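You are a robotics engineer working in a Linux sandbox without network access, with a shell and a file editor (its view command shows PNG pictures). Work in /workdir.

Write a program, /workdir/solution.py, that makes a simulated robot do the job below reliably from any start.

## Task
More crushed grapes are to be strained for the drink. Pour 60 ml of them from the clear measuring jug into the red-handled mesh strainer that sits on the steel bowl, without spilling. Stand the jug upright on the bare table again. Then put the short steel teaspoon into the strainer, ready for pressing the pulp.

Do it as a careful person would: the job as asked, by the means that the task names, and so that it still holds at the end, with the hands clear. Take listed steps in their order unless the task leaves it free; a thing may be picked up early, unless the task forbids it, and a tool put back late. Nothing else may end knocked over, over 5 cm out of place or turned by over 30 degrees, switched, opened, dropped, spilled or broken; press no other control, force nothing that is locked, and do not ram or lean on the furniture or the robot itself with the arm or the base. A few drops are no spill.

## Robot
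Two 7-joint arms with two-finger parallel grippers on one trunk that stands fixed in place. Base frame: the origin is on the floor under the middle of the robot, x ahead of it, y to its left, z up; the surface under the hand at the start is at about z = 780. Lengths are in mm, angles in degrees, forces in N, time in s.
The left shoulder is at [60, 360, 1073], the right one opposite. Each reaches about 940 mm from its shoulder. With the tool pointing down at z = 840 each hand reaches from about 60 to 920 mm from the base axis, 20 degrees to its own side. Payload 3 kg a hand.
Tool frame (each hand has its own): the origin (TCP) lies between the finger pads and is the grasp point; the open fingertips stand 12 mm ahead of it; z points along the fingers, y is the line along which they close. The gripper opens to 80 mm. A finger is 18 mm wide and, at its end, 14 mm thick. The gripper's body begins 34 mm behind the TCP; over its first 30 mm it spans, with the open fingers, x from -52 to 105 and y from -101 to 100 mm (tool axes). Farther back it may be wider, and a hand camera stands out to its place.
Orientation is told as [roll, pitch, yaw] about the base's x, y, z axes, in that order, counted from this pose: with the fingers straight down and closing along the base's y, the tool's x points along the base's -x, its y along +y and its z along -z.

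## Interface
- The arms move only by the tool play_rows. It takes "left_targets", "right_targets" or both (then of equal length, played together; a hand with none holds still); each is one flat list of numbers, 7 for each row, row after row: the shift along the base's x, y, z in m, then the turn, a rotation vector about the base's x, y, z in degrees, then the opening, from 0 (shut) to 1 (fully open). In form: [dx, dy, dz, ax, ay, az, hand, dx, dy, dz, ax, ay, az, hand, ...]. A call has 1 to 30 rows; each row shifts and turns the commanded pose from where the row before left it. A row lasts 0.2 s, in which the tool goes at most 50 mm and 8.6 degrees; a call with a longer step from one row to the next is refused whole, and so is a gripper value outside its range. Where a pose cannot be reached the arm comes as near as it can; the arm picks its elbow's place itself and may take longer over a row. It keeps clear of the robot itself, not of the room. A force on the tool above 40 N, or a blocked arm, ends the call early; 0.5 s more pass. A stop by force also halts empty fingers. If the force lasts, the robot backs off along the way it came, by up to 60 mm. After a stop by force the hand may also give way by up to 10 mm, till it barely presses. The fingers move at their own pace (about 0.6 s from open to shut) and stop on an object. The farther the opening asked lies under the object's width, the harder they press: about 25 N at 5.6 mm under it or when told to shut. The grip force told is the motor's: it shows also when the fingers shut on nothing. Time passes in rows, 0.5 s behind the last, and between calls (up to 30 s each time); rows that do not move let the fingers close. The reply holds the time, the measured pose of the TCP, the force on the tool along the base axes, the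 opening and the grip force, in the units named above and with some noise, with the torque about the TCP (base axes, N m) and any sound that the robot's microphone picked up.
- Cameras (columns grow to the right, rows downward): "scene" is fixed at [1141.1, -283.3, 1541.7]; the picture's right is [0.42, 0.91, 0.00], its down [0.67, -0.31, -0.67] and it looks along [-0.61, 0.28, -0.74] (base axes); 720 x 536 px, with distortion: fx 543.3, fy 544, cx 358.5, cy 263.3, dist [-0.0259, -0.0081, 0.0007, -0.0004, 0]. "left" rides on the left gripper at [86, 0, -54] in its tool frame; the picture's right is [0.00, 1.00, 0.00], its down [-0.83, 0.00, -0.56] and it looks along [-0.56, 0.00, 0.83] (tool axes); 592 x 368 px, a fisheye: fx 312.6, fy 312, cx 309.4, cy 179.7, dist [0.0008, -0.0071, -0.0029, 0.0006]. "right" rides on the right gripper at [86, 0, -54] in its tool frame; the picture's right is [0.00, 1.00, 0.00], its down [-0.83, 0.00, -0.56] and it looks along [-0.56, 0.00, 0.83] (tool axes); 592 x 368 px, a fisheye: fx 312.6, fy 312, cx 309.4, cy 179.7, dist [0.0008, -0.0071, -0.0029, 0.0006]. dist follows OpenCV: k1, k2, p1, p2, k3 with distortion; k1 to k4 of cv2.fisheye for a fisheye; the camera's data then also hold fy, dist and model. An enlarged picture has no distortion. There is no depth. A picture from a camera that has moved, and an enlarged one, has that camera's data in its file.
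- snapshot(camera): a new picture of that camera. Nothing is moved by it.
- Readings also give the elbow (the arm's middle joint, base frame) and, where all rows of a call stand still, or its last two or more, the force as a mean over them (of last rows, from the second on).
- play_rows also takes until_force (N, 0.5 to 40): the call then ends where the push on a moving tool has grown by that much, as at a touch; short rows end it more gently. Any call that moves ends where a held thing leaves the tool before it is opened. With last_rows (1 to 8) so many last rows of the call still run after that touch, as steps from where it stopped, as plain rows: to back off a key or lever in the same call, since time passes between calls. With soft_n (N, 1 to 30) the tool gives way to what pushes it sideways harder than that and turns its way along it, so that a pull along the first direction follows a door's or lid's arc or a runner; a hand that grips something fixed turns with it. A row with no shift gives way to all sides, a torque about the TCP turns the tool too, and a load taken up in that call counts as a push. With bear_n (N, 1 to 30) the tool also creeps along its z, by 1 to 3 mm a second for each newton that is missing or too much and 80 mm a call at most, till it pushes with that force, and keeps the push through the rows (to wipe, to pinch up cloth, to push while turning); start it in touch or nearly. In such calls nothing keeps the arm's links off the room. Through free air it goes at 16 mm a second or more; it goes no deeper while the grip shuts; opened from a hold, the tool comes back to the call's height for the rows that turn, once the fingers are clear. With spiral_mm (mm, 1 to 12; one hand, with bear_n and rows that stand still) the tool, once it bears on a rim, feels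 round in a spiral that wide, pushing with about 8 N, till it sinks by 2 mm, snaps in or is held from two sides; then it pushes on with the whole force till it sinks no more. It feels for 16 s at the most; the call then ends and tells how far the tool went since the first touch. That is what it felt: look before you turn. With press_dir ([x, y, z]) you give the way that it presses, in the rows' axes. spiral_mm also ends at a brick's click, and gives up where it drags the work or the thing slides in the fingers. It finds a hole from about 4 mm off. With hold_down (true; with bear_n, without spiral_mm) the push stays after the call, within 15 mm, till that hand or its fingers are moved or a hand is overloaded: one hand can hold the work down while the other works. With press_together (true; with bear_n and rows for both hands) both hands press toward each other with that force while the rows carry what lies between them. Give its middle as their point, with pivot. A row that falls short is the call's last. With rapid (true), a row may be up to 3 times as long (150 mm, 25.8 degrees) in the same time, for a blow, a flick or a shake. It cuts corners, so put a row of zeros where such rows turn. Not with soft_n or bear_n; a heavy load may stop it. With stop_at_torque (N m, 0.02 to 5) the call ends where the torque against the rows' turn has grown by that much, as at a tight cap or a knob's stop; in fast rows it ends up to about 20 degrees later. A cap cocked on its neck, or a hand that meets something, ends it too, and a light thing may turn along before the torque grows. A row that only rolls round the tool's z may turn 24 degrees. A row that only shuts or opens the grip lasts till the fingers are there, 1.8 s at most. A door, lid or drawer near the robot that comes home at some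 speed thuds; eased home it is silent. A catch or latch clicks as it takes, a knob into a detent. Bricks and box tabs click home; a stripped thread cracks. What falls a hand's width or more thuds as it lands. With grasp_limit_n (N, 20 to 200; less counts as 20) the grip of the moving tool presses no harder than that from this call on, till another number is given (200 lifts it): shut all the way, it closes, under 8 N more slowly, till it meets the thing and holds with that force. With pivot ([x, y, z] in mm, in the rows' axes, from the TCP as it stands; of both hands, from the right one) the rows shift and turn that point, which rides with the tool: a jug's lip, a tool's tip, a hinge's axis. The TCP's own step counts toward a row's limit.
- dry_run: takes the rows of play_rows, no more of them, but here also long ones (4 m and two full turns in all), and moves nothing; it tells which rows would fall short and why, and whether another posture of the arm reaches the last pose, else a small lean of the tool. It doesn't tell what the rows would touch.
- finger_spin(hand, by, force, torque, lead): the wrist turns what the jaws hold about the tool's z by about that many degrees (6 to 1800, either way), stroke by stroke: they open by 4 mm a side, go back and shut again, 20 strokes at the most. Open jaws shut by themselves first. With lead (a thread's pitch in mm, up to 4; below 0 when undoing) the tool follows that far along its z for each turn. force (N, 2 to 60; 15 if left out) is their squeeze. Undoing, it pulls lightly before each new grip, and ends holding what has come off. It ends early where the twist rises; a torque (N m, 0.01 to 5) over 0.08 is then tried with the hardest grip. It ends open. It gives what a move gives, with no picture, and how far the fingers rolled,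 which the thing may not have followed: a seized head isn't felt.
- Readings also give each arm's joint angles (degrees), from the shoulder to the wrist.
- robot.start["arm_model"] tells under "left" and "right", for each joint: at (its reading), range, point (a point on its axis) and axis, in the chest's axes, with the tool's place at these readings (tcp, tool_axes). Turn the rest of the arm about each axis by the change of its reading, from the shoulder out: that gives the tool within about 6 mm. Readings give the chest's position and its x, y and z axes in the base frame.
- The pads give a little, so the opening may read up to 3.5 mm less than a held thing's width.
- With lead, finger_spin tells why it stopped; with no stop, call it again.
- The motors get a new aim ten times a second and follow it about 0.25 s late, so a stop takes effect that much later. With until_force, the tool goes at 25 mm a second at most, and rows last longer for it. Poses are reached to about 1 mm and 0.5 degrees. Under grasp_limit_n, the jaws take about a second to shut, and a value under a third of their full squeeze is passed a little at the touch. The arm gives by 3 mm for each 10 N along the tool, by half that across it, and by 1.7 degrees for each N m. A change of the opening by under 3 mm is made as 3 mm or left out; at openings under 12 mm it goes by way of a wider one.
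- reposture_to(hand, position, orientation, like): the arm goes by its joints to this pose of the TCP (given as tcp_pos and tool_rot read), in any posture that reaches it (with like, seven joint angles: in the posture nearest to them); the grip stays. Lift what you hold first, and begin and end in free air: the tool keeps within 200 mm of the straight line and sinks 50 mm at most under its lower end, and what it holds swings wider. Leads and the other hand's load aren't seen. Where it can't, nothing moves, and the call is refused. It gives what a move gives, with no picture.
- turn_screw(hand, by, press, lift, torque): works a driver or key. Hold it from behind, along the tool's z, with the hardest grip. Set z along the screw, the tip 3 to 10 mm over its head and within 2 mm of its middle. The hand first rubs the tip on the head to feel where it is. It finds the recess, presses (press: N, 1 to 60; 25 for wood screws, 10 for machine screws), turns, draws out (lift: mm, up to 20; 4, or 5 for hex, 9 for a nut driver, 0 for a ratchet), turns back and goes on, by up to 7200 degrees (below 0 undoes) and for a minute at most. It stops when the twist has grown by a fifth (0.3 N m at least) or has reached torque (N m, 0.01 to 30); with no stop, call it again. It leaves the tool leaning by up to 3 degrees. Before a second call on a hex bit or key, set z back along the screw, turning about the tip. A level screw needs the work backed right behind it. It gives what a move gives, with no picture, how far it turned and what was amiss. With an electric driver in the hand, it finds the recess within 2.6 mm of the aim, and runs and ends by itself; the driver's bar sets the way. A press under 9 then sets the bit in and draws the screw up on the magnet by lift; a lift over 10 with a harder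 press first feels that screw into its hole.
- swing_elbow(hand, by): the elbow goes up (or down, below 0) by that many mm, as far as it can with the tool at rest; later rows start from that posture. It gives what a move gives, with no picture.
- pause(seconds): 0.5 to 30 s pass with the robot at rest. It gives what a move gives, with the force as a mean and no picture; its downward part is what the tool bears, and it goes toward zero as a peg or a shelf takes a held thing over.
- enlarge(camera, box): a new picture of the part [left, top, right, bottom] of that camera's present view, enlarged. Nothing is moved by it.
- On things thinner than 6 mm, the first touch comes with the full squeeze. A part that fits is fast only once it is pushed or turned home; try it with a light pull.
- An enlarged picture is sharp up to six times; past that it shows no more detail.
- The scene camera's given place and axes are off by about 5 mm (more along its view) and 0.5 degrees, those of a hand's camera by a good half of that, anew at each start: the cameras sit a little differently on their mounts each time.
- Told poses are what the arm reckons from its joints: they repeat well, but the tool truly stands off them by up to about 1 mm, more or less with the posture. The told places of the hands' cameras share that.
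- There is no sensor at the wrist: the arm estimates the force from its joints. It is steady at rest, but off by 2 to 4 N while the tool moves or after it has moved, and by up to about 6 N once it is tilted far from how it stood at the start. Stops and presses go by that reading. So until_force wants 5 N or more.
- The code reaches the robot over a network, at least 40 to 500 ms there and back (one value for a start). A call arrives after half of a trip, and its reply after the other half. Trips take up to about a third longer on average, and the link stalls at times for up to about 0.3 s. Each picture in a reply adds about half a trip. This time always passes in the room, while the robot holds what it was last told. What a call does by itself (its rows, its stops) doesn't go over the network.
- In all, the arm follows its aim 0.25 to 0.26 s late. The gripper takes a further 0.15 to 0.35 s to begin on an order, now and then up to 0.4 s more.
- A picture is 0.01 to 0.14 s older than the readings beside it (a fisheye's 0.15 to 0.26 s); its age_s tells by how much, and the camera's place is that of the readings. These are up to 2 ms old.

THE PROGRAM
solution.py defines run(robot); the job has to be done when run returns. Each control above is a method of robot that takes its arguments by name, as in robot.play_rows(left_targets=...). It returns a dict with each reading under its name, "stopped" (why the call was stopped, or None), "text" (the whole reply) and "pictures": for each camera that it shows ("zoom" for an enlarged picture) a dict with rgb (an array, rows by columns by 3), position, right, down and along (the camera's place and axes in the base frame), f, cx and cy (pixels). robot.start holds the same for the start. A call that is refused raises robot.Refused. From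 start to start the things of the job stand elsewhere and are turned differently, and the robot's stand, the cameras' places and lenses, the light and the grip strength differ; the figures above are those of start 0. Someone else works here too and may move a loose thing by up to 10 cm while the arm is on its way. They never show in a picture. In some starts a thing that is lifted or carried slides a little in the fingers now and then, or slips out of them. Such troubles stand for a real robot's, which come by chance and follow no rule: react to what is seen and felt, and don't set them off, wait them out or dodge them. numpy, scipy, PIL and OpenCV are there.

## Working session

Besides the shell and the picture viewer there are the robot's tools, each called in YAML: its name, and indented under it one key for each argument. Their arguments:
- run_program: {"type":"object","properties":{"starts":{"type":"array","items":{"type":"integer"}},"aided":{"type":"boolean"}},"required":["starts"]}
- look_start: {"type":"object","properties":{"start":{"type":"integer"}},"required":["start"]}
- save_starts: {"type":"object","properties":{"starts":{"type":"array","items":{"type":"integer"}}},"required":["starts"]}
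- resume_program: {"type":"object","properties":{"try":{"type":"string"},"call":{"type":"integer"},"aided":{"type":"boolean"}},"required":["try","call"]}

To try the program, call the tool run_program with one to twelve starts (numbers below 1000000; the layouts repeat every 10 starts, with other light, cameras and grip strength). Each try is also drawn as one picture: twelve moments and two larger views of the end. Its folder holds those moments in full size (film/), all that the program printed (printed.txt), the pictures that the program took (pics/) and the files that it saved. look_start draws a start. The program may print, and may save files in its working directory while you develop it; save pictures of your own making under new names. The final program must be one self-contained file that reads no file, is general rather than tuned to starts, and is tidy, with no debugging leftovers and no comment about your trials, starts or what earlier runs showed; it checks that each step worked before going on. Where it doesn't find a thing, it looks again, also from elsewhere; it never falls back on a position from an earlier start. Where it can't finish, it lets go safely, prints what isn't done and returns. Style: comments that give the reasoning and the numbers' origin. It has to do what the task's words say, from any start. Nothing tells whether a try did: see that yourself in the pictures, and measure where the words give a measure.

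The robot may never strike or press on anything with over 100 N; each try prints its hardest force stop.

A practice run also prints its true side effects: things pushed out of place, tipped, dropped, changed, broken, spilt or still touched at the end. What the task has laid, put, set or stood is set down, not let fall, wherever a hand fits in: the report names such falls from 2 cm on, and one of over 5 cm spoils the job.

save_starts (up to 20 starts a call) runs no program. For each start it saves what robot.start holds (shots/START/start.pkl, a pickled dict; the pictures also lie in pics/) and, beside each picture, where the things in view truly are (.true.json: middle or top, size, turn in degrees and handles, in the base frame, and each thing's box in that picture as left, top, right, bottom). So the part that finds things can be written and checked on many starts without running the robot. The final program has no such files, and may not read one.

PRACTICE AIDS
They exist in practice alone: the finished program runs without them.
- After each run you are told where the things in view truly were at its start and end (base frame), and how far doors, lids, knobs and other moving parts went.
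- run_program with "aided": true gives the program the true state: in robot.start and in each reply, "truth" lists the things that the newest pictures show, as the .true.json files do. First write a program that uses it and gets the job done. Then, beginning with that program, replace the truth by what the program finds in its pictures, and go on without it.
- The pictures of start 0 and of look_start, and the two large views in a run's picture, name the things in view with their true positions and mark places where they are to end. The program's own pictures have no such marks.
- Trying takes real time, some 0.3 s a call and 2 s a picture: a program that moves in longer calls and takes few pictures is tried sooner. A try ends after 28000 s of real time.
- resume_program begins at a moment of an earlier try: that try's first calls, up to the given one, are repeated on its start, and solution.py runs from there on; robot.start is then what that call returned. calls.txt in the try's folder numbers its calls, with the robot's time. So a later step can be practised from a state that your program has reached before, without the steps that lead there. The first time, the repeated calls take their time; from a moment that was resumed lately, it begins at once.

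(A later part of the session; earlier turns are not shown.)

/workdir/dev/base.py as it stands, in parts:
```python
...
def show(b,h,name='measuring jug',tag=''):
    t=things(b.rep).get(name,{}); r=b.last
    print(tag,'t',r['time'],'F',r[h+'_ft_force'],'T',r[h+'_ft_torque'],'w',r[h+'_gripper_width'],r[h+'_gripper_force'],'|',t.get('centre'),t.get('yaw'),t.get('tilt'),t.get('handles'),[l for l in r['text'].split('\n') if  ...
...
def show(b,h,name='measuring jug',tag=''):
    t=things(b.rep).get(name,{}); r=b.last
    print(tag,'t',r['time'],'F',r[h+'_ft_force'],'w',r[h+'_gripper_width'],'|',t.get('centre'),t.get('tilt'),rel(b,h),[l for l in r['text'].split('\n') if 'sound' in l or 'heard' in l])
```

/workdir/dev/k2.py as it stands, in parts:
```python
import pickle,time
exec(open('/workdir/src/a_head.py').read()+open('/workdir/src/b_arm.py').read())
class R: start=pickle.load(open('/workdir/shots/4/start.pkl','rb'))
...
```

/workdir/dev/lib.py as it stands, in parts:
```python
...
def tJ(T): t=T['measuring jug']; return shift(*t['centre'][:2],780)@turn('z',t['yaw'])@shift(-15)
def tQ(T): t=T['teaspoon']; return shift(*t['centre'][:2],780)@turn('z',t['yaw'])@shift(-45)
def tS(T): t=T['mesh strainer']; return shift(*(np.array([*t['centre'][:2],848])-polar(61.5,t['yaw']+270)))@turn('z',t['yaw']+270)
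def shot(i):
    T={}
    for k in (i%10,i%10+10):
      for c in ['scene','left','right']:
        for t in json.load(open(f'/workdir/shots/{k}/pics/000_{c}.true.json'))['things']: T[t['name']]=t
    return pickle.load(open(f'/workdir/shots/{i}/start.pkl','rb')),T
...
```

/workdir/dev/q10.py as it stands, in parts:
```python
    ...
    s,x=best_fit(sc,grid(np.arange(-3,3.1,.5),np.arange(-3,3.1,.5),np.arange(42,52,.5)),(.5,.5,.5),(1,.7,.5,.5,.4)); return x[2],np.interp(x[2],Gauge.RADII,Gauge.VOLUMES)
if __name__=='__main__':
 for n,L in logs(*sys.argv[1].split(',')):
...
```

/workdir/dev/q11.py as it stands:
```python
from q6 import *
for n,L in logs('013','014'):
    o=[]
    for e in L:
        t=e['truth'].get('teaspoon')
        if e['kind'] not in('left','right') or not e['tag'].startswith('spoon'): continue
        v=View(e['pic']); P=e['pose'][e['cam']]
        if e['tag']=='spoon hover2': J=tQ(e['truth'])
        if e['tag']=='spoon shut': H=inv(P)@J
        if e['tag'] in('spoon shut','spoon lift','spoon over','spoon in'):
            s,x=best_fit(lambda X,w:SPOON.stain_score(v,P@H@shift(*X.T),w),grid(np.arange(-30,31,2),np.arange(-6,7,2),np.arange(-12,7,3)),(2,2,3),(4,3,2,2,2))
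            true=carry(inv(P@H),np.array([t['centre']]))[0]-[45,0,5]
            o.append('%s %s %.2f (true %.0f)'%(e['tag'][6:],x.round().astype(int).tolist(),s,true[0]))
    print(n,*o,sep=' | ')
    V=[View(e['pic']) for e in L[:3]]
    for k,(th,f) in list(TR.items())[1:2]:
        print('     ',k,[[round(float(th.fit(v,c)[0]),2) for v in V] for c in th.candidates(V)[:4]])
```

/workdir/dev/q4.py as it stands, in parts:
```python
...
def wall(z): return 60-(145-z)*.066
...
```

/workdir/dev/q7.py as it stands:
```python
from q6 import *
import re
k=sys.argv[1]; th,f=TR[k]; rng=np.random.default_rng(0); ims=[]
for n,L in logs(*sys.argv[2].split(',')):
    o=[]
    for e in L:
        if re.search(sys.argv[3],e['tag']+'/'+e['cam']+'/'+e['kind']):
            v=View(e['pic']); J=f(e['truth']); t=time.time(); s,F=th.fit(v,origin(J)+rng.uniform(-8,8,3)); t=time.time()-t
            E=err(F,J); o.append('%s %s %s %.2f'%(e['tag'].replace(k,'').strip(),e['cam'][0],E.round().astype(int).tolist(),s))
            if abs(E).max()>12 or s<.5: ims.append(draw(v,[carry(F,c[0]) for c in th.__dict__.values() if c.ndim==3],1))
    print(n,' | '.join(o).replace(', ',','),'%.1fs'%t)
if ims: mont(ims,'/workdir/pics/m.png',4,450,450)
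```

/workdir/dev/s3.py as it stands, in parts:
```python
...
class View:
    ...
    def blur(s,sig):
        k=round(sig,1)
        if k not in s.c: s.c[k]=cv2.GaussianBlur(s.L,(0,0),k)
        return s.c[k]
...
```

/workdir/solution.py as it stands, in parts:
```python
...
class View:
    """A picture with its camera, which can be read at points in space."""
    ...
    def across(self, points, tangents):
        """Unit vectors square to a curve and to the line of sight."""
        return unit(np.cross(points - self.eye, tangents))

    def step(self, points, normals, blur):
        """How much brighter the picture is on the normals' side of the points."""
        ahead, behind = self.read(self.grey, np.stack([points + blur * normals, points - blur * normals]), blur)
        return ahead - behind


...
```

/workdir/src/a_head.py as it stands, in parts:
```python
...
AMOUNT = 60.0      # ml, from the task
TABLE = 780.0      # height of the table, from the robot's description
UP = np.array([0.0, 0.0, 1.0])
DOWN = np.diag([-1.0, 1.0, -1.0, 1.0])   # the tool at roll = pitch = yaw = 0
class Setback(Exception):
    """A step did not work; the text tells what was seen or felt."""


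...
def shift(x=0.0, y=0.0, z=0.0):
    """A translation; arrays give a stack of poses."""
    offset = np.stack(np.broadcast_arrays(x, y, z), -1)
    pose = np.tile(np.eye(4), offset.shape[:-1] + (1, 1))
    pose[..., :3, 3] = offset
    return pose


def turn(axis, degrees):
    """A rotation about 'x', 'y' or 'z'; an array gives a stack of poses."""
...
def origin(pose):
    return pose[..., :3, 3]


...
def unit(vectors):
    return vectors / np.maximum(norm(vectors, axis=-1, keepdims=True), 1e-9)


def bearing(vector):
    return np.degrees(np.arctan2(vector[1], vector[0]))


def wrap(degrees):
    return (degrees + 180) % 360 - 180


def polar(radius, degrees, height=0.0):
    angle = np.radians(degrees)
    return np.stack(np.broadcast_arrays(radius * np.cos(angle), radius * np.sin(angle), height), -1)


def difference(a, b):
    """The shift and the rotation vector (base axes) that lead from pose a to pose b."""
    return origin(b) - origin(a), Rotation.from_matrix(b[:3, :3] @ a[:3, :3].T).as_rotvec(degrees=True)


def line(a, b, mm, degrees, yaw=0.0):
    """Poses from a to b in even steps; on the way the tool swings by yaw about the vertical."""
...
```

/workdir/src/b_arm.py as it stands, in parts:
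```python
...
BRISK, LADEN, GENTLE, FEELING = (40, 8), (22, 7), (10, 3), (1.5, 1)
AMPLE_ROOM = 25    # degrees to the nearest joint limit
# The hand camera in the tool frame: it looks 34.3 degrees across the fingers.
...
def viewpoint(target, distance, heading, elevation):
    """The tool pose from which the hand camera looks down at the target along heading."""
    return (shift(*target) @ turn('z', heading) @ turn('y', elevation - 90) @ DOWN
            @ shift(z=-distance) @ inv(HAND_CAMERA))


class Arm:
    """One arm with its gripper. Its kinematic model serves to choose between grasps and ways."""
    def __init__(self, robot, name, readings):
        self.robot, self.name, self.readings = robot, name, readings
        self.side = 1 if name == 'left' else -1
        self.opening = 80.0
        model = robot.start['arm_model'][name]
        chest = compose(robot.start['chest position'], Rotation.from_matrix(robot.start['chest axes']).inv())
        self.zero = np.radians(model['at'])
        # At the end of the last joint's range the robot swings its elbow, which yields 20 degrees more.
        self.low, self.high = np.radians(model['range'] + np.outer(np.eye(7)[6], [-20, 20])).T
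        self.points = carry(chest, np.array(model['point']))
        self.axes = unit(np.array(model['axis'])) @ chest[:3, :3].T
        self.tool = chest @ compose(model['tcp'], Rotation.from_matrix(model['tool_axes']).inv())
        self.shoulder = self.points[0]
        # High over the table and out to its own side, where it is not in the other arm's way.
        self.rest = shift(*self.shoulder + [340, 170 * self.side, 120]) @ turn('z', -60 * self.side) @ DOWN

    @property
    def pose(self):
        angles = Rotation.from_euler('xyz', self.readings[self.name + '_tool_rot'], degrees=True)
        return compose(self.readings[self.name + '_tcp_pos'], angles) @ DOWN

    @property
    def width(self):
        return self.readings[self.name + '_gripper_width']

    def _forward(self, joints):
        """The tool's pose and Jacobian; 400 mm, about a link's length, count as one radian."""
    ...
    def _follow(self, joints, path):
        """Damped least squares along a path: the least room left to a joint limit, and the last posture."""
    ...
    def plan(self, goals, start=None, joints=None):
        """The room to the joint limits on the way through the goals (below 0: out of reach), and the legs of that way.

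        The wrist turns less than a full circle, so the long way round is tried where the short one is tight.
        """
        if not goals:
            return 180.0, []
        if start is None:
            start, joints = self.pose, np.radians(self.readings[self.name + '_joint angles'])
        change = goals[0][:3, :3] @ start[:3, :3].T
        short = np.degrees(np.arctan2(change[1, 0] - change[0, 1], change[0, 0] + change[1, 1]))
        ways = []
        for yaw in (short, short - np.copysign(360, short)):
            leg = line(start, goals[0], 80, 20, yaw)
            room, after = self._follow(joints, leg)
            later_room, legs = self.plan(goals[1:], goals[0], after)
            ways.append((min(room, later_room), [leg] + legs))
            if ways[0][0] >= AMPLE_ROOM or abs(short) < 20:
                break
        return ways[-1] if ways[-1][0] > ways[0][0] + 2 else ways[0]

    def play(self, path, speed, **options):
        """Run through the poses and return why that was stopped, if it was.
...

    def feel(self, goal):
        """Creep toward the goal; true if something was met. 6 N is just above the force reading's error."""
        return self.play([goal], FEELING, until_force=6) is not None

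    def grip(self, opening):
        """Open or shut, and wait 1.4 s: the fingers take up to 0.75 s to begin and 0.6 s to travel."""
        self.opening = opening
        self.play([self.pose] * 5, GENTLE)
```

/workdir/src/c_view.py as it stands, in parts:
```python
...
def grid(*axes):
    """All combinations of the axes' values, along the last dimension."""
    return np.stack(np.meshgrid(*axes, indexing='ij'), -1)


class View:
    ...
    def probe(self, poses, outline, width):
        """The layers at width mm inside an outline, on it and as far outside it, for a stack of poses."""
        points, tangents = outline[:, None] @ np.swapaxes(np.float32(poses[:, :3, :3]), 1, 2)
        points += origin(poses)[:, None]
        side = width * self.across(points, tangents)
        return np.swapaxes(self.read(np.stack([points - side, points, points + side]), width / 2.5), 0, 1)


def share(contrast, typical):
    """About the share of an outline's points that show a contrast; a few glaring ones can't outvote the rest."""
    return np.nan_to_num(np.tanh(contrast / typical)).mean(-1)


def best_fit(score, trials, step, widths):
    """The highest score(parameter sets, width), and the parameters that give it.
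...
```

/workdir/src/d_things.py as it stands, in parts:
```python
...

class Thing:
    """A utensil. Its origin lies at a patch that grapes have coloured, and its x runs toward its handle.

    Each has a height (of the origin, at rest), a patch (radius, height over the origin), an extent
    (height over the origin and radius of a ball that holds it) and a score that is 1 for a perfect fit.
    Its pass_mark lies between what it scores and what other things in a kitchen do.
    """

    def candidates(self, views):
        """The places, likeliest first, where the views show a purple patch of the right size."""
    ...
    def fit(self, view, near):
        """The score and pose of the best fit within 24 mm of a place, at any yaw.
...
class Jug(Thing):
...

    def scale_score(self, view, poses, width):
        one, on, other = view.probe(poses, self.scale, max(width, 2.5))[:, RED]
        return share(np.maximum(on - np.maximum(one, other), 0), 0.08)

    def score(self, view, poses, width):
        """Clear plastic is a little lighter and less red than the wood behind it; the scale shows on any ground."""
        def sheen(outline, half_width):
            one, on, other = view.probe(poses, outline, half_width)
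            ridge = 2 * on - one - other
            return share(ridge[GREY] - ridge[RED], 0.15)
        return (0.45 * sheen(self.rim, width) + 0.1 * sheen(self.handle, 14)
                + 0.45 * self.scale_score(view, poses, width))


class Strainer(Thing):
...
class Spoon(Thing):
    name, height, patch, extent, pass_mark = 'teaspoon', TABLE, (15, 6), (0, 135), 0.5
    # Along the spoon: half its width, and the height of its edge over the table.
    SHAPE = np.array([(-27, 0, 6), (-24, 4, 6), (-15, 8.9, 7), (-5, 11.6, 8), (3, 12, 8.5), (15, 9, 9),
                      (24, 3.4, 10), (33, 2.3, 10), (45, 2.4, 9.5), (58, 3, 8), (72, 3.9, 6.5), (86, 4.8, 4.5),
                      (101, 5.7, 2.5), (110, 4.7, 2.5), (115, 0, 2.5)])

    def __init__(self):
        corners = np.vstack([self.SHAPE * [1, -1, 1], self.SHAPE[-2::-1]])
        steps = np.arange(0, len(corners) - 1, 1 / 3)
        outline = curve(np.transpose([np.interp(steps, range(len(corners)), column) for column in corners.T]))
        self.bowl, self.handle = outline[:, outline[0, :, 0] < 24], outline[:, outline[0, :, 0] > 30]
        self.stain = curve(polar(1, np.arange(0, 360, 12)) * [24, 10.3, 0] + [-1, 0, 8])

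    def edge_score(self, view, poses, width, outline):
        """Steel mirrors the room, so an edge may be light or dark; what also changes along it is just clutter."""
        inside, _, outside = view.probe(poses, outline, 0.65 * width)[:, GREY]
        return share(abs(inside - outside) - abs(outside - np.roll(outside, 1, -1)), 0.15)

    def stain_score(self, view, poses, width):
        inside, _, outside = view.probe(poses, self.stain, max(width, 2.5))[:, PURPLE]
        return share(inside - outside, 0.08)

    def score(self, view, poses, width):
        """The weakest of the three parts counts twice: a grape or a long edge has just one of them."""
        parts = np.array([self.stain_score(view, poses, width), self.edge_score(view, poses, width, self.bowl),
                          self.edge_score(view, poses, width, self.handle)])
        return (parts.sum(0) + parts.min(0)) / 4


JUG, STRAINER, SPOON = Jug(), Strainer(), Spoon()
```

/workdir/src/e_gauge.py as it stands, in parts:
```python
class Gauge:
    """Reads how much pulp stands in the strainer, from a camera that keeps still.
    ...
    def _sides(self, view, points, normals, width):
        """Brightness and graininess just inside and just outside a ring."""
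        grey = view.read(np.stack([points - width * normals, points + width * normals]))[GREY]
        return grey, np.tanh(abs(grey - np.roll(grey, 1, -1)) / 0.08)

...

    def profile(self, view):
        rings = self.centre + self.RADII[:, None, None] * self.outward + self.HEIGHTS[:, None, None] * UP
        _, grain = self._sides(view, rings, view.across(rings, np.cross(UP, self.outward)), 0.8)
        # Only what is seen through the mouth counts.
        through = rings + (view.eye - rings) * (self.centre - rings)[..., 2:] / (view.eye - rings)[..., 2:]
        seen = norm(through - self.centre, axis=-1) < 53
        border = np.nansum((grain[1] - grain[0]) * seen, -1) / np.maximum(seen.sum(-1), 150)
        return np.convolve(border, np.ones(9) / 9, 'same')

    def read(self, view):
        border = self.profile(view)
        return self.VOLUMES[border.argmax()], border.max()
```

```bash
cd /workdir && python - <<'EOF'
s=open('src/d_things.py').read()
s=s.replace('''        inside, _, outside = view.probe(poses, outline, 0.65 * width)[:, GREY]
        return share(abs(inside - outside) - abs(outside - np.roll(outside, 1, -1)), 0.15)''','''        inside, _, outside = view.probe(poses, outline, 0.65 * width)[:, [GREY, RED]]
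        return share((abs(inside - outside) - abs(outside - np.roll(outside, 1, -1))).sum(0), 0.22)''')
s=s.replace("(0, 135), 0.5\n","(0, 135), 0.45\n")
s=s.replace('''    def scale_score(self''','''    def fills(self, points, margin):
        return pan_shape(points, margin, radius=71, handle=101, top=self.TOP)

    def scale_score(self''')
s=s.replace('''    def score(self, view, poses, width):
        """Dark purple''','''    def fills(self, points, margin):
        return pan_shape(points, margin, radius=77, handle=190, top=3)   # with the bowl under it

    def score(self, view, poses, width):
        """Dark purple''')
s=s.replace('''class Thing:''','''def pan_shape(points, margin, radius, handle, top):
    """Which points lie within margin of a round body with a handle, 30 mm wide, along x."""
    x, y, z = np.moveaxis(points, -1, 0)
    distance = np.minimum(np.hypot(x, y) - radius, np.hypot(x - np.clip(x, 0, handle - 15), y) - 15)
    return (distance < margin) & (z < top + margin)


class Thing:''')
s=s.replace('''

JUG, STRAINER, SPOON =''','''
    def lies_in(self, view, strainer):
        """Whether the handle rises out of the pulp across the strainer's rim; at rest it slopes by 20 degrees."""
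        def score(sets, width):
            heading, skew, inside = sets.T
            poses = (strainer @ turn('z', heading) @ shift(Strainer.RADIUS, 0, 3) @ turn('z', skew)
                     @ turn('y', -20) @ shift(-np.clip(inside, 55, 90), 0, -5))
            return self.edge_score(view, poses, width, self.handle)
        trials = grid(np.arange(0, 360, 2), np.arange(-30, 31, 3), np.arange(55, 91, 7))
        return best_fit(score, trials, (2, 3, 7), (4, 4, 3, 2, 2))[0]


JUG, STRAINER, SPOON =''')
open('src/d_things.py','w').write(s)

s=open('src/a_head.py').read()
s=s.replace('''    """A step did not work; the text tells what was seen or felt."""
''','''    """A step did not work and is worth another try; the text tells what was seen or felt."""


class Impasse(Exception):
    """A step can't be done."""
''')
open('src/a_head.py','w').write(s)

s=open('src/b_arm.py').read()
a=s.index("        # High over the table and out"); b=s.index("\n    @property\n    def pose")
s=s[:a]+s[b:]
s=s.replace('''    def feel(self, goal):''','''    def rise(self):
        """Go straight up till the empty hand is clear of all that stands on the table."""
        missing = CLEAR_HEIGHT - self.pose[2, 3]
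        if missing > 5:
            self.go([shift(z=missing) @ self.pose], LADEN)

    def stand_by(self, target):
        """Wait high up and out to the side, out of the other arm's way, with the camera on the target."""
        self.rise()
        self.opening = 80.0
        sight = target - (self.shoulder + [300, 200 * self.side, 150])
        self.move(viewpoint(target, norm(sight), bearing(sight), np.degrees(np.arcsin(-unit(sight)[2]))))

    def feel(self, goal):''')
s=s.replace('''AMPLE_ROOM = 25 ''','''CLEAR_HEIGHT = TABLE + 220   # the jug, 145 mm, is the tallest thing near the work
AMPLE_ROOM = 25 ''')
open('src/b_arm.py','w').write(s)

s=open('src/e_gauge.py').read()
a=s.index("    def profile")
s=s[:a]+'''    def read(self, view):
        """The ml of pulp over the lowest of HEIGHTS, or None where no border shows."""
        rings = self.centre + self.RADII[:, None, None] * self.outward + self.HEIGHTS[:, None, None] * UP
        _, grain = self._sides(view, rings, view.across(rings, np.cross(UP, self.outward)), 0.8)
        # Only what is seen through the mouth counts.
        through = rings + (view.eye - rings) * (self.centre - rings)[..., 2:] / (view.eye - rings)[..., 2:]
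        seen = norm(through - self.centre, axis=-1) < 53
        below, above = cv2.blur(np.nansum(grain * seen, -1) / np.maximum(seen.sum(-1), 1), (9, 1))
        # Grain below a ring weighs more, so that a fleck on the mesh can't pass for the border.
        k = (above - 1.3 * below).argmax()
        self.clarity = above[k] - below[k]
        return self.VOLUMES[k] if self.clarity > 0.06 else None

'''
open('src/e_gauge.py','w').write(s)
EOF
cat > src/f_kitchen.py <<'EOF'

# ---------------------------------------------------------------- looking

class Kitchen:
    """Keeps track of where the things are, with the three cameras."""
    # What the left hand looks at (x, y), from how far, along what heading and how steeply; the right mirrors it.
    LOOKOUTS = [(500, 220, 520, -12, 66), (680, 170, 470, -25, 58), (480, 120, 430, -45, 58)]
    # Corners of the hand in the tool frame: fingertips, palm, its box, camera, wrist.
    HAND = np.array([(0, -25, 10), (0, 25, 10), (0, -95, -40), (0, -50, -40), (0, 50, -40), (0, 95, -40),
                     (0, -95, -100), (0, 95, -100), (-50, 0, -45), (100, 0, -42), (-40, 0, -140)])

    def __init__(self, robot, arms):
        self.robot, self.arms = robot, {arm.name: arm for arm in arms}
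        self.first_views = {name: View(robot.start['pictures'][name]) for name in ('left', 'right', 'scene')}
        self.mounts = {arm.name: inv(arm.pose) @ self.first_views[arm.name].camera for arm in arms}
        self.places = {}

    def snapshot(self, camera):
        return View(self.robot.snapshot(camera=camera)['pictures'][camera])

    def close_up(self, camera, centre, radius):
        """An enlarged view of a ball; the whole view where the ball is outside it or too near to gain by that."""
        lens = self.first_views[camera]
        pose = self.arms[camera].pose @ self.mounts[camera] if camera in self.arms else lens.camera
        along = unit(centre - origin(pose))
        right = unit(np.cross(along, pose[:3, 1]))
        pixels = lens.pixels(centre + polar(radius, np.arange(0, 360, 30)) @ [right, np.cross(right, along), along], pose)
        low, high = np.clip([pixels.min(0), pixels.max(0)], 0, lens.size).astype(int)
        if (high - low).min() < 40 or norm(centre - origin(pose)) < 1.5 * radius:
            return self.snapshot(camera)
        return View(self.robot.enlarge(camera=camera, box=low.tolist() + high.tolist())['pictures']['zoom'])

    def spot(self, thing, near, cameras):
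        """The thing's pose, if it is near that place. One camera after the other is asked, till one is sure."""
        best_score, best_pose = thing.pass_mark, None
        rise, radius = thing.extent
        for camera in cameras:
            score, pose = thing.fit(self.close_up(camera, near + rise * UP, radius), near)
            if score > best_score:
                best_score, best_pose = score, pose
            if score > thing.pass_mark + 0.15:
                break
        return best_pose

    def survey(self, x, y, distance, heading, elevation):
        """Look over the table with both (empty) hands for the things whose place is not known."""
        for arm in self.arms.values():
            arm.rise()
            arm.opening = 80.0
            arm.move(viewpoint((x, y * arm.side, TABLE), distance, heading * arm.side, elevation))
        views = [self.snapshot(camera) for camera in self.first_views]
        for thing in (STRAINER, JUG, SPOON):
            for near in [] if thing in self.places else thing.candidates(views)[:4]:
                hands = ['left', 'right'] if near[1] > 0 else ['right', 'left']
                pose = self.spot(thing, near, hands + ['scene'])
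                if pose is not None:
                    self.places[thing] = pose
                    break

    def find(self, thing):
        lookouts = list(self.LOOKOUTS)
        while thing not in self.places:
            if not lookouts:
                raise Impasse(f'the {thing.name} is nowhere to be seen')
            self.survey(*lookouts.pop(0))
        return self.places[thing]

    def confirm(self, thing, cameras, trust=1.0):
        """Look at a thing again, as someone may have moved it; trust is the weight of the new position."""
        before = self.places.pop(thing)
        pose = self.spot(thing, origin(before), cameras)
        if pose is None:
            raise Setback(f'the {thing.name} is not where it was')
        self.places[thing] = pose
        move, rotation = difference(before, pose)
        if norm(move) > 20 or norm(rotation) > 15:   # more than two cameras disagree by
            raise Setback(f'the {thing.name} has moved')
        self.places[thing] = shift(*(trust - 1) * move) @ pose
        return self.places[thing]

    def bare_places(self, home, cameras):
        """Poses for the jug within 100 mm of home, the best first.

        Bare wood has no sharp edges, unlike the mat, the table's rim and anything that lies there.
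        """
        cell, span = 3, np.arange(-180, 181, 3)
        moves = grid(span, span, 0)[:, :, 0]
        plane = origin(home) + moves
        free = 0
        for camera in cameras:   # an arm may hide the place from one of them
            view = self.close_up(camera, origin(home), 200)
            detail = abs(view.read(plane, 2) - view.read(plane, 6))
            smooth = np.pad(np.uint8(detail[GREY] + 2 * detail[PURPLE] < 0.13), 1)   # the wood's grain is under 0.1
            free = np.maximum(free, cell * cv2.distanceTransform(smooth, cv2.DIST_L2, 5)[1:-1, 1:-1])
        distance = norm(moves, axis=-1)
        merit = np.minimum(free, JUG.radius(0) + 12) - 0.1 * distance
        if SPOON in self.places:   # leave the hand, 100 mm to either side, room to pick up the spoon
            handle = origin(self.places[SPOON] @ shift(70))
            merit += 0.2 * np.minimum(norm(plane - handle, axis=-1), 220)
        near = (distance <= 100) & (moves % 12 == 0).all(-1)
        return shift(*moves[near][np.argsort(-merit[near])].T) @ home

    def clear(self, path):
        """Whether the hand keeps off the jug and the strainer in all these poses."""
        corners = carry(np.array(path), self.HAND)
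        return not any(thing.fills(carry(inv(self.places[thing]), corners), 12).any() for thing in (JUG, STRAINER))

EOF
cat > src/g_job.py <<'EOF'

# ----------------------------------------------------------------- grasps
# A grasp is the tool's pose in the frame of the thing.

PINCH_OPENING = 30.0   # leaves 12 mm a side around the jug's wall or the spoon's handle
HOVER = 130.0          # from this far off a grasp, the hand camera takes in the whole thing
CARRY_HEIGHT = STRAINER.height + 55   # of the jug's foot, which still clears the strainer after a slide


def jug_grasp(angle, lean):
    """A pinch of the wall (2.8 mm thick, 3.6 degrees of taper) from above, at that angle from the handle.

    It is as deep as the palm allows, which begins 34 mm behind the TCP and is 40 mm thick.
    """
    z = JUG.TOP + 1.5 - 34 * np.cos(np.radians(lean)) + 20 * np.sin(np.radians(lean))
    return turn('z', angle) @ shift(JUG.radius(z) - 1.4, 0, z) @ turn('y', 3.6) @ turn('z', 90) @ DOWN @ turn('y', -lean)


def spoon_grasp(lean):
    """A pinch of the handle where it arches over the table, with the lower corner of the fingertips 1 mm up."""
    return shift(73, 0, 1) @ DOWN @ turn('y', lean) @ shift(9, 0, -12)


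def pouring(centre, heading, tilt):
    """The jug's pose with its lip 6 mm short of the strainer's middle and 32 mm up, or as high as its foot needs."""
    foot = carry(turn('y', -tilt), JUG.foot - JUG.LIP)[:, 2].min()
    return shift(*centre) @ turn('z', heading + 180) @ shift(6, 0, max(32, 22 - foot)) @ turn('y', -tilt) @ shift(*-JUG.LIP)


def spoon_in(centre, heading):
    """The spoon with its bowl in the middle of the pulp and its handle 5 mm over the rim, pointing along heading."""
    return shift(*centre) @ turn('z', heading) @ shift(STRAINER.RADIUS, 0, 8) @ turn('y', -15) @ shift(-70, 0, -5)


class Load:
    """A thing between the fingers."""

    def __init__(self, kitchen, arm, thing, grasp):
        self.kitchen, self.arm, self.thing = kitchen, arm, thing
        self.grasp = self.first_grasp = grasp

    @property
    def held(self):
        return self.arm.width > 1

    def go(self, path, speed):
        self.arm.go(path, speed)
        if not self.held:
            raise Setback(f'the {self.thing.name} is not in the fingers')


class HeldJug(Load):
    """The jug, whose scale lies right before the hand camera and shows any slide in the fingers."""

    def __init__(self, kitchen, arm, grasp):
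        super().__init__(kitchen, arm, JUG, grasp)
        # The jug still stands where it was gripped, so what is off now is the camera's place.
        span = np.arange(-10, 11, 2)
        _, error = self._match(lambda sets: shift(*sets.T), grid(span, span, span), (2, 2, 2))
        self.camera_error = shift(*error)

    def _match(self, change, trials, step):
        view, tool = self.kitchen.snapshot(self.arm.name), self.arm.pose
        return best_fit(lambda sets, width: JUG.scale_score(view, tool @ change(sets) @ inv(self.first_grasp), width),
                        trials, step, (5, 4, 4, 3, 3))

    @property
    def slide(self):
        return self.grasp[2, 3] - self.first_grasp[2, 3]

    def track(self):
        """Bring the grasp up to date; false if the scale doesn't show. The wall can move only along the pads."""
        def slid(sets):
            x, z, pivot = sets.T
            return shift(x, 0, z) @ turn('y', pivot)
        trials = grid(np.arange(-24, 25, 3), np.arange(-6, 43, 3), np.arange(-20, 21, 4))
        score, best = self._match(lambda sets: self.camera_error @ slid(sets), trials, (3, 3, 4))
        if score < 0.3:
            return False
        grasp = self.first_grasp @ inv(slid(best))
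        move, rotation = difference(self.grasp, grasp)
        if norm(move) > 5 or norm(rotation) > 3:   # less is the scatter of the fit
            self.grasp = grasp
        return True

    def check(self, limit=24):
        """The pinch is 40 mm deep, and some 16 of them are needed to keep the level jug from prying it open."""
        if not (self.track() or self.track()):
            raise Setback('the jug does not sit in the fingers as it should')
        if self.slide > limit:
            raise Setback(f'the jug has slid by {self.slide:.0f} mm in the fingers')

    def carry(self, goal):
        """Bring the jug over the goal, keeping its foot at CARRY_HEIGHT or more."""
        def raised(tool):
            foot = carry(tool @ inv(self.grasp), JUG.foot)[:, 2].min()
            return shift(z=max(0, CARRY_HEIGHT - foot)) @ tool
        lift, way = self.arm.plan([raised(self.arm.pose), raised(goal @ self.grasp)])[1]
        self.go(line(self.arm.pose, lift[-1], *GENTLE) + [raised(tool) for tool in way], LADEN)

    def set_down(self, place):
        """Lower the jug upright till the table is felt; from 35 mm up, in case it slides on the way."""
        for _ in range(3):
            self.track()
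            self.go([shift(z=35) @ place @ self.grasp], GENTLE)
            self.track()
            self.go([shift(z=25) @ place @ self.grasp], GENTLE)
            touched = self.arm.feel(shift(z=-10) @ place @ self.grasp)
            self.track()
            if touched and (self.arm.pose @ inv(self.grasp))[2, 3] < TABLE + 10:
                self.kitchen.places[JUG] = place
                return
        raise Setback('the jug does not come to rest on the table')


class HeldSpoon(Load):

    def __init__(self, kitchen, arm, grasp):
        super().__init__(kitchen, arm, SPOON, grasp)

    def track(self):
        """The stain, right under the hand camera, shows how far the spoon has slid along itself."""
        view, spoon = self.kitchen.snapshot(self.arm.name), self.arm.pose @ inv(self.first_grasp)
        trials = grid(np.arange(-30, 31, 2), np.arange(-6, 7, 2), np.arange(-9, 7, 3))
        score, move = best_fit(lambda sets, width: SPOON.stain_score(view, spoon @ shift(*sets.T), width),
                               trials, (2, 2, 3), (4, 3, 2.5, 2.5))
        if score < 0.4:
            raise Setback('the teaspoon does not sit in the fingers as it should')
        self.grasp = shift(-move[0]) @ self.first_grasp


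# ---------------------------------------------------------------- the job

class Job:

    def __init__(self, robot):
        self.readings = dict(robot.start)
        self.arms = self.left, self.right = [Arm(robot, name, self.readings) for name in ('left', 'right')]
        self.kitchen = Kitchen(robot, self.arms)
        self.load = None
        self.jug_lifts = self.spoon_lifts = 0
        self.first_level = None   # ml in the strainer before the pour
        self.poured = 0.0

    def other(self, arm):
        return self.right if arm is self.left else self.left

    def release(self):
        """Open the fingers around what rests already, and draw them straight up."""
        arm = self.load.arm
        arm.grip(PINCH_OPENING)
        self.load = None
        arm.rise()

    def let_go(self):
        """Put what is held back on the table, and take the hands up."""
        if self.load and self.load.held and self.load.thing is JUG:
            self.return_jug()
        elif self.load and self.load.held:
            self.return_spoon()
        elif self.load:
            self.kitchen.places.pop(self.load.thing, None)
            self.release()
        for arm in self.arms:
            arm.rise()

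    # -- the jug

    def plan_pour(self, jug):
        """The room to the joint limits, the grasp and the heading of the best way to pour.

        The left hand pinches the wall next to the handle: there the scale faces its camera, and the tilted
        jug hangs from it with the mouth free. Its wrist tilts the jug best about square to the arm.
        """
        centre, ways = origin(self.kitchen.find(STRAINER)), []
        for lean in (12, 22):
            grasp = jug_grasp(-33.75, lean)
            reach = self.left.plan([jug @ grasp @ shift(z=-HOVER), jug @ grasp,
                                    shift(z=CARRY_HEIGHT - TABLE) @ jug @ grasp])[0]
            room, heading = max((self.left.plan([pouring(centre, h, tilt) @ grasp for tilt in (45, 75, 105)])[0], h)
                                for h in bearing(centre - self.left.shoulder) + np.array([100, 110]))
            ways.append((min(reach, room, 8), grasp, heading))
        return max(ways, key=lambda way: way[0])

    def take_jug(self, arm, grasp):
        self.other(arm).stand_by(origin(self.kitchen.find(STRAINER)))
        arm.opening = PINCH_OPENING
        jug = self.kitchen.find(JUG)
        for distance, speed in ((HOVER, BRISK), (60, LADEN)):   # at 60 the fingertips are just over the rim
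            arm.move(jug @ grasp @ shift(z=-distance), speed=speed)
            jug = self.kitchen.confirm(JUG, [arm.name])
        stopped = arm.play([jug @ grasp], (5, 1), until_force=8)
        if stopped and norm(difference(arm.pose, jug @ grasp)[0]) > 5:
            raise Setback('the fingers met something on their way around the wall of the jug')
        grasp = inv(jug) @ arm.pose
        arm.grip(0)
        self.load = HeldJug(self.kitchen, arm, grasp)
        if not 1 < arm.width < 8:
            self.release()
            raise Setback('the fingers did not close on the wall of the jug')

    def turn_jug(self):
        """Turn the jug on its spot, by another part of its wall, till the pouring grasp is within reach."""
        jug = self.kitchen.find(JUG)
        for yaw in (40, -40, 80, -80, 120, -120, 160, -160):
            if self.plan_pour(jug @ turn('z', yaw))[0] < 8:
                continue
            for arm, angle in itertools.product(self.arms, (-78.75, 33.75, 78.75, -123.75, 123.75)):
                grasp = jug_grasp(angle, 12)
                swing = [shift(z=45) @ turn('z', part) for part in np.linspace(0, yaw, abs(yaw) // 10)]
                if arm.plan([jug @ grasp @ shift(z=-HOVER), jug @ grasp, *jug @ swing @ grasp])[0] >= 8:
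                    self.take_jug(arm, grasp)
                    jug = self.kitchen.find(JUG)
                    self.load.go(jug @ swing @ grasp, GENTLE)
                    self.load.set_down(jug @ turn('z', yaw))
                    self.release()
                    return
        raise Impasse('the jug is out of reach')

    def return_jug(self):
        jug, home = self.load, self.kitchen.find(JUG)
        helper = self.other(jug.arm)
        helper.stand_by(origin(home))
        place = home
        if norm(origin(jug.arm.pose @ inv(jug.grasp) - home)[:2]) > 60:   # else it has hung over its place all along
            places = self.kitchen.bare_places(home, [helper.name, 'scene'])[:30]
            place = next((pose for pose in places if jug.arm.plan([pose @ jug.grasp])[0] >= 0), home)
            jug.track()
            jug.carry(place)
        jug.set_down(place)
        self.release()

    def pour(self):
        kitchen = self.kitchen
        room, grasp, heading = self.plan_pour(kitchen.find(JUG))
        if room < 3:
            self.turn_jug()
            room, grasp, heading = self.plan_pour(kitchen.find(JUG))
        self.take_jug(self.left, grasp)
        jug = self.load
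        jug.carry(kitchen.find(JUG))
        self.jug_lifts += 1
        jug.check(8 if self.jug_lifts <= 2 else 24)   # here, over its place, a fresh grip costs little
        centre = origin(kitchen.confirm(STRAINER, ['right', 'scene'], trust=0.3))
        jug.carry(pouring(centre, heading, 45))
        jug.check()
        jug.go([pouring(centre, heading, tilt) @ jug.grasp for tilt in (45, 50, 55, 60)], GENTLE)
        # From low down and 45 degrees to the side, the right camera sees past the jug to the strainer's far wall.
        self.right.move(viewpoint(centre, 380, heading - 45, 32))
        self.dose(origin(kitchen.confirm(STRAINER, ['right'], trust=0.5)), heading, 60)

    def dose(self, centre, heading, tilt):
        """Tilt the jug bit by bit till the level in the strainer has risen by AMOUNT, and tilt it back."""
        jug = self.load
        view = self.kitchen.close_up('right', centre, 75)
        gauge = Gauge(view, origin(STRAINER.fit(view, centre)[1]))

        def tip(by, speed=GENTLE):
            nonlocal tilt
            tilts = np.linspace(tilt, tilt + by, int(abs(by) / 5) + 2)[1:]
            tilt += by
            jug.go([pouring(centre, heading, t) @ jug.grasp for t in tilts], speed)

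        def level():
            for _ in range(2):
                volume = gauge.read(self.kitchen.close_up('right', gauge.centre, 70))
                if volume is not None:
                    return volume
            raise Setback('the level in the strainer does not show')

        if self.first_level is None:
            self.first_level = np.median([level() for _ in range(3)])
        else:
            self.poured = level() - self.first_level
        while self.poured < AMOUNT - 4:
            before, rate, lag = self.poured, 0.0, 0.0
            try:
                while self.poured + rate * lag < AMOUNT:
                    if tilt > 120:
                        raise Impasse('no more comes out of the jug')
                    then, earlier = self.readings['time'], self.poured
                    if self.poured < before + 3:
                        jug.check(28)
                        tip(4 if tilt < 75 else 2 if before < AMOUNT / 2 else 1)
                    else:   # a degree frees some 8 ml, which the thick pulp takes seconds to deliver
                        tip(1 if rate < 2 else 0)
                    self.poured = level() - self.first_level
                    interval = self.readings['time'] - then
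                    # What runs on is a second's flow while the jug tilts back, and that of the link's delay.
                    rate, lag = (self.poured - earlier) / interval, 1 + 0.4 * interval
            finally:
                tip(-20, LADEN)
            self.poured = np.median([level() for _ in range(3)]) - self.first_level
        jug.track()
        tip(45 - tilt)
        print(f'Poured {self.poured:.0f} ml.')

    def stand_jug(self):
        """The outline that is fitted is that of an upright jug on the table, so finding it checks the step."""
        if self.load:
            self.return_jug()
            self.left.stand_by(origin(self.kitchen.find(JUG)))
            self.kitchen.confirm(JUG, ['left', 'right', 'scene'], trust=0.5)
        self.kitchen.find(JUG)

    # -- the spoon

    def plan_spoon(self):
        """The arm, the grasp, the handle's heading in the strainer, and the spoon's stations on its way there."""
        self.kitchen.find(JUG)
        spoon, strainer = self.kitchen.find(SPOON), self.kitchen.find(STRAINER)
        centre, ways = origin(strainer), []
        # The hand does its turning before it comes within 260 mm of the strainer.
        away = (origin(spoon) - centre) * [1, 1, 0]
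        away *= min(1, 260 / norm(away))
        arms = sorted(self.arms, key=lambda arm: norm(arm.shoulder - origin(spoon)))
        # 105 mm up the spoon clears the strainer, 185 mm up the jug as well.
        for height, lean, arm, offset in itertools.product((105, 185), (20, 30), arms, (30, 15, 45, 0, 60)):
            grasp, heading = spoon_grasp(lean), bearing(arm.shoulder - centre) + offset * arm.side
            if abs(wrap(heading - bearing(strainer[:3, 0]))) < 28:   # the fingers need room beside the red handle
                continue
            goal = spoon_in(centre, heading)
            above = shift(z=TABLE + height - goal[2, 3]) @ goal
            stations = np.array([shift(z=HOVER) @ spoon, spoon, shift(z=height) @ spoon, shift(*away) @ above, above, goal])
            room, legs = arm.plan(list(stations @ grasp))
            if room >= 0 and self.kitchen.clear(sum(legs[1:-1], [])):
                ways.append((room, arm, grasp, heading, stations[2:5]))
                if room >= 15:
                    break
        if not ways:
            raise Impasse('no hand can get at the teaspoon')
        return max(ways, key=lambda way: way[0])[1:]

    def take_spoon(self, arm, grasp):
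        self.other(arm).stand_by(origin(self.kitchen.find(STRAINER)))
        arm.opening = PINCH_OPENING
        spoon = self.kitchen.find(SPOON)
        arm.move(shift(z=CLEAR_HEIGHT - TABLE) @ spoon @ grasp)
        for height in (HOVER, 30):
            arm.move(shift(z=height) @ spoon @ grasp, speed=LADEN)
            spoon = self.kitchen.confirm(SPOON, [arm.name])
        # The handle is just 7 mm high, so the fingertips feel for the table and close 1 mm over it.
        arm.go([shift(z=12) @ spoon @ grasp], GENTLE)
        arm.feel(shift(z=-8) @ spoon @ grasp)
        arm.go([shift(z=1) @ arm.pose], GENTLE)
        arm.grip(0)
        self.load = HeldSpoon(self.kitchen, arm, grasp)
        if not 2 < arm.width < 12:
            self.release()
            raise Setback('the fingers did not close on the handle of the teaspoon')

    def return_spoon(self):
        arm, home = self.load.arm, self.kitchen.find(SPOON) @ self.load.grasp
        arm.rise()
        arm.move(shift(z=CLEAR_HEIGHT - TABLE) @ home, shift(z=30) @ home, speed=LADEN)
        arm.feel(home)
        self.release()

    def spoon_is_in(self, arm, heading):
        """Look down into the strainer from the side on which the spoon's handle should be."""
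        centre = origin(self.kitchen.find(STRAINER))
        arm.move(viewpoint(centre + polar(25, heading), 250, heading, 85))
        view = self.kitchen.close_up(arm.name, centre, 130)
        return SPOON.lies_in(view, STRAINER.fit(view, centre)[1]) > 0.58

    def lay_spoon(self):
        # A spoon that left the fingers early may well have come to lie in the strainer.
        if self.spoon_lifts and self.spoon_is_in(*self.spoon_side):
            return
        arm, grasp, heading, (lifted, halt, above) = self.plan_spoon()
        self.take_spoon(arm, grasp)
        self.spoon_lifts, self.spoon_side = 1, (arm, heading)
        spoon = self.load
        spoon.go([shift(z=lifted[2, 3] - TABLE) @ arm.pose], GENTLE)
        spoon.go(arm.plan([halt @ grasp, above @ grasp])[1][0], LADEN)
        spoon.track()
        centre = origin(self.kitchen.confirm(STRAINER, [self.other(arm).name, 'scene'], trust=0.2))
        goal = spoon_in(centre, heading) @ spoon.grasp
        spoon.go([above @ grasp, shift(z=15) @ goal], LADEN)
        arm.feel(goal)
        self.release()
        if not self.spoon_is_in(arm, heading):
            self.kitchen.places.pop(SPOON)
            raise Setback('the teaspoon is not seen in the strainer')

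EOF
cat > src/h_run.py <<'EOF'

def persist(robot, step, tries, recover=None):
    """Try a step till it works, with a recovery between the tries."""
    for k in range(tries):
        try:
            if k and recover:
                recover()
            return step()
        except (Setback, robot.Refused) as trouble:
            print(f'Setback: {trouble}.')
    raise Impasse(f'{tries} tries failed')


def run(robot):
    job = Job(robot)
    steps = [(f'pour {AMOUNT:.0f} ml into the strainer', job.pour),
             ('stand the jug on the bare table', job.stand_jug),
             ('put the teaspoon into the strainer', job.lay_spoon)]
    try:
        while steps:
            persist(robot, steps[0][1], 8, job.let_go)
            steps.pop(0)
    except Impasse as reason:
        print(f'Giving up, with {job.poured:.0f} ml poured: {reason}.')
    try:
        persist(robot, job.let_go, 3)
    except Impasse:
        steps.append(('take the hands clear', None))
    print('Not done: ' + '; '.join(name for name, _ in steps) + '.' if steps else 'Done.')
EOF
cat > dev/hook.py <<'EOF'

# ---- practice hook
import pickle,sys,traceback
_LOG=[]; _T={}; _J=[]
def _tp(th):
    t=_T.get({'jug':'measuring jug','teaspoon':'teaspoon','strainer':'mesh strainer'}[th.name])
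    if not t: return None
    if th is JUG: return shift(*t['centre'][:2],780)@turn('z',t['yaw'])@shift(-15)
    if th is SPOON: return shift(*t['centre'][:2],780)@turn('z',t['yaw'])@shift(-45)
    return shift(*(np.array([*t['centre'][:2],848])-polar(61.5,t['yaw']+270)))@turn('z',t['yaw']+270)
def _who(): return '.'.join(f.name for f in traceback.extract_stack() if hasattr(Job,f.name) or hasattr(Kitchen,f.name) or hasattr(HeldJug,f.name) or f.name=='level')
def _p(*a): print('#%.0f'%_J[0].readings['time'],*a)
class _R:
    def __init__(s,r): s.r=r; s.start=r.start; s.Refused=r.Refused; s.note(r.start)
    def note(s,r):
        t=r.get('truth') or []; t=t.get('things',t) if isinstance(t,dict) else t
        _T.update({x['name']:x for x in t if x['name'] in ('measuring jug','mesh strainer','teaspoon')})
    def __getattr__(s,n):
        def f(**k):
            r=getattr(s.r,n)(**k); s.note(r)
            if n in('snapshot','enlarge'):
                kind='zoom' if n=='enlarge' else k['camera']
                _LOG.append(dict(tag=_who(),cam=k['camera'],kind=kind,pic=r['pictures'][kind],truth=dict(_T),time=_J[0].readings['time'],pose={a.name:a.pose for a in _J[0].arms}))
            elif r.get('stopped'):
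                h='left' if 'left_targets' in k else 'right'; _p('stop',_who(),r['stopped'][:70],r[h+'_tcp_pos'],r[h+'_ft_force'],r[h+'_gripper_width'])
            return r
        return f
def _wrap(c,n,after):
    o=getattr(c,n)
    def f(s,*a,**k):
        r=o(s,*a,**k); after(s,r,*a); return r
    setattr(c,n,f)
def _xy(P): return np.r_[origin(P)[:2],bearing(P[:3,0])].round().astype(int).tolist()
def _fit(s,r,*a):
    t=_tp(s); _LOG[-1]['fit']=(s.name,a[1],r); _p('fit',len(_LOG)-1,s.name,_LOG[-1]['cam'],'%.2f'%r[0],_xy(r[1]),'' if t is None else 'err %s'%_xy(inv(t)@r[1]))
_wrap(Thing,'fit',_fit)
_wrap(Job,'__init__',lambda s,r,*a:_J.append(s))
_wrap(HeldJug,'_match',lambda s,r,*a:_p('match',len(_LOG)-1,'%.2f'%r[0],r[1].round().astype(int).tolist(),s.arm.width))
_wrap(HeldSpoon,'track',lambda s,r:_p('spoon slide',(origin(s.grasp-s.first_grasp)).round(1),s.arm.width))
_wrap(Gauge,'__init__',lambda s,r,*a:_p('gauge',s.centre.round(1),'%.2f'%s.score))
_wrap(Gauge,'read',lambda s,r,*a:print('#%.1f level'%_J[0].readings['time'],'%.1f'%np.degrees(np.arccos((_J[0].left.pose@inv(_J[0].load.grasp))[2,2])),r and round(r,1),'%.2f'%getattr(s,'clarity',0)))
_wrap(Spoon,'lies_in',lambda s,r,*a:_p('lies_in',len(_LOG)-1,r))
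_wrap(Job,'plan_pour',lambda s,r,*a:_p('plan_pour room %.0f z %.0f heading %.0f'%(r[0],r[1][2,3],r[2])))
_wrap(Job,'plan_spoon',lambda s,r:_p('plan_spoon',r[0].name,round(r[2])))
_wrap(Kitchen,'bare_places',lambda s,r,*a:_p('bare',origin(r[0]-a[0]).round()))
_run=run
def run(robot):
    t0=time.time()
    try: _main(_R(robot))
    except Exception: print(traceback.format_exc())
    finally: pickle.dump(_LOG,open('log.pkl','wb')); _p('real',round(time.time()-t0),'pics',len(_LOG)); print(' '*2500)
_main=_run
EOF
cat > dev/build.sh <<'EOF'
cd /workdir; cat src/[a-h]_*.py "$@" > solution.py; python -m py_compile solution.py; wc -l solution.py
EOF
bash dev/build.sh dev/hook.py
cat > dev/k6.py <<'EOF'
from lib import *
class R: pass
def mk(i):
    d,T=shot(i); r=R(); r.start=d; j=Job(r); j.kitchen.places={JUG:tJ(T),SPOON:tQ(T),STRAINER:tS(T)}; return j
def put(a,goal):
    room,legs=a.plan([goal]); _,q=a._follow(np.radians(a.readings[a.name+'_joint angles']),legs[0])
    a.readings.update({a.name+'_joint angles':np.degrees(q),a.name+'_tcp_pos':origin(goal),a.name+'_tool_rot':Rotation.from_matrix((goal@DOWN)[:3,:3]).as_euler('xyz',degrees=True)}); return round(room)
def look(j,k):
    x,y,d,h,e=Kitchen.LOOKOUTS[k]; return [put(a,viewpoint((x,y*a.side,780),d,h*a.side,e)) for a in j.arms]
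if __name__=='__main__':
  for i in range(10):
    j=mk(i); L=[look(j,k) for k in (0,1,2,0)]; t=time.time(); r=j.plan_pour(j.kitchen.places[JUG]); t1=time.time()-t
    for a in j.arms: a.move=lambda g,a=a:L.append(put(a,g)); a.stand_by(origin(j.kitchen.places[STRAINER])); a.stand_by(origin(j.kitchen.places[JUG]))
    t=time.time(); s=j.plan_spoon(); print(i,L,'pour',round(r[0]),round(r[1][2,3]),round(r[2]),'%.1fs'%t1,'spoon',s[0].name,round(s[2]),s[3][0][2,3]-780,'%.1fs'%(time.time()-t))
EOF
cd dev; python k6.py;  python q7.py spoon 013,014 'survey spoon|spoon hover1.*zoom|spoon hover2' | grep -o ' 0\.[0-9][0-9]' | tr -d '\n'; python q11.py | grep ' spoon' | sed 's/, /,/g'
```

```text
1105 solution.py
0 [[41, 41], [43, 43], [24, 24], [29, 29], 32, 38, 32, 38] pour 8 117 85 0.1s spoon right -171 105.0 0.0s
1 [[41, 41], [43, 43], [24, 24], [29, 29], 33, 39, 31, 39] pour 8 117 92 0.1s spoon left 192 105.0 0.2s
2 [[41, 41], [43, 43], [24, 24], [29, 29], 32, 36, 31, 39] pour 8 117 87 0.1s spoon right -166 105.0 1.4s
3 [[41, 41], [43, 43], [24, 24], [29, 29], 33, 38, 31, 39] pour 8 117 91 0.1s spoon left 191 105.0 0.0s
4 [[41, 40], [43, 43], [24, 24], [29, 29], 32, 35, 31, 39] pour 8 117 87 0.1s spoon left 187 105.0 0.2s
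5 [[41, 41], [43, 43], [24, 24], [29, 29], 32, 36, 32, 39] pour 8 117 87 0.1s spoon right -166 105.0 0.0s
6 [[41, 38], [43, 43], [24, 24], [29, 29], 32, 37, 31, 39] pour 8 117 86 0.1s spoon right -164 105.0 0.1s
7 [[41, 41], [43, 43], [24, 24], [29, 29], 32, 32, 31, 39] pour 8 117 86 0.1s spoon right -164 105.0 0.0s
8 [[41, 36], [43, 43], [24, 25], [29, 29], 32, 31, 32, 35] pour 1 117 86 0.1s spoon left 201 105.0 0.0s
9 [[41, 41], [43, 43], [24, 24], [29, 29], 32, 34, 32, 39] pour 8 117 87 0.1s spoon left 187 105.0 0.2s
 0.48 0.61 0.84 0.83 0.75 0.76 0.75 0.80 0.77 0.77 0.55 0.66 0.58 0.79 0.82 0.81 0.74 0.83 0.80 0.66 0.62 0.74 0.73 0.69 0.84 0.81 0.61 0.81 0.76 0.80 0.61 0.81 0.75 0.52 0.60      spoon [[0.15,0.37,0.6],[0.21,0.23,0.38],[0.35,0.09,0.22],[0.03,0.04,0.06]]
      spoon [[0.4,0.58,0.69],[0.03,0.32,0.22],[0.09,0.13,0.19],[0.3,0.15,0.26]]
      spoon [[0.4,0.48,0.55],[0.03,0.27,0.41],[0.03,0.09,0.46],[0.08,0.12,0.3]]
      spoon [[0.48,0.59,0.47],[0.29,0.19,0.3],[0.2,0.22,0.37],[0.05,0.11,0.15]]
      spoon [[0.47,0.53,0.61],[0.2,0.16,0.31],[0.32,0.22,0.26],[0.2,0.27,0.14]]
      spoon [[0.47,0.46,0.58],[0.16,0.16,0.35],[0.14,0.06,0.17],[0.13,0.27,0.16]]
      spoon [[0.52,0.55,0.6],[0.04,0.29,0.16],[0.21,0.2,0.34],[0.15,0.07,0.16]]
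```

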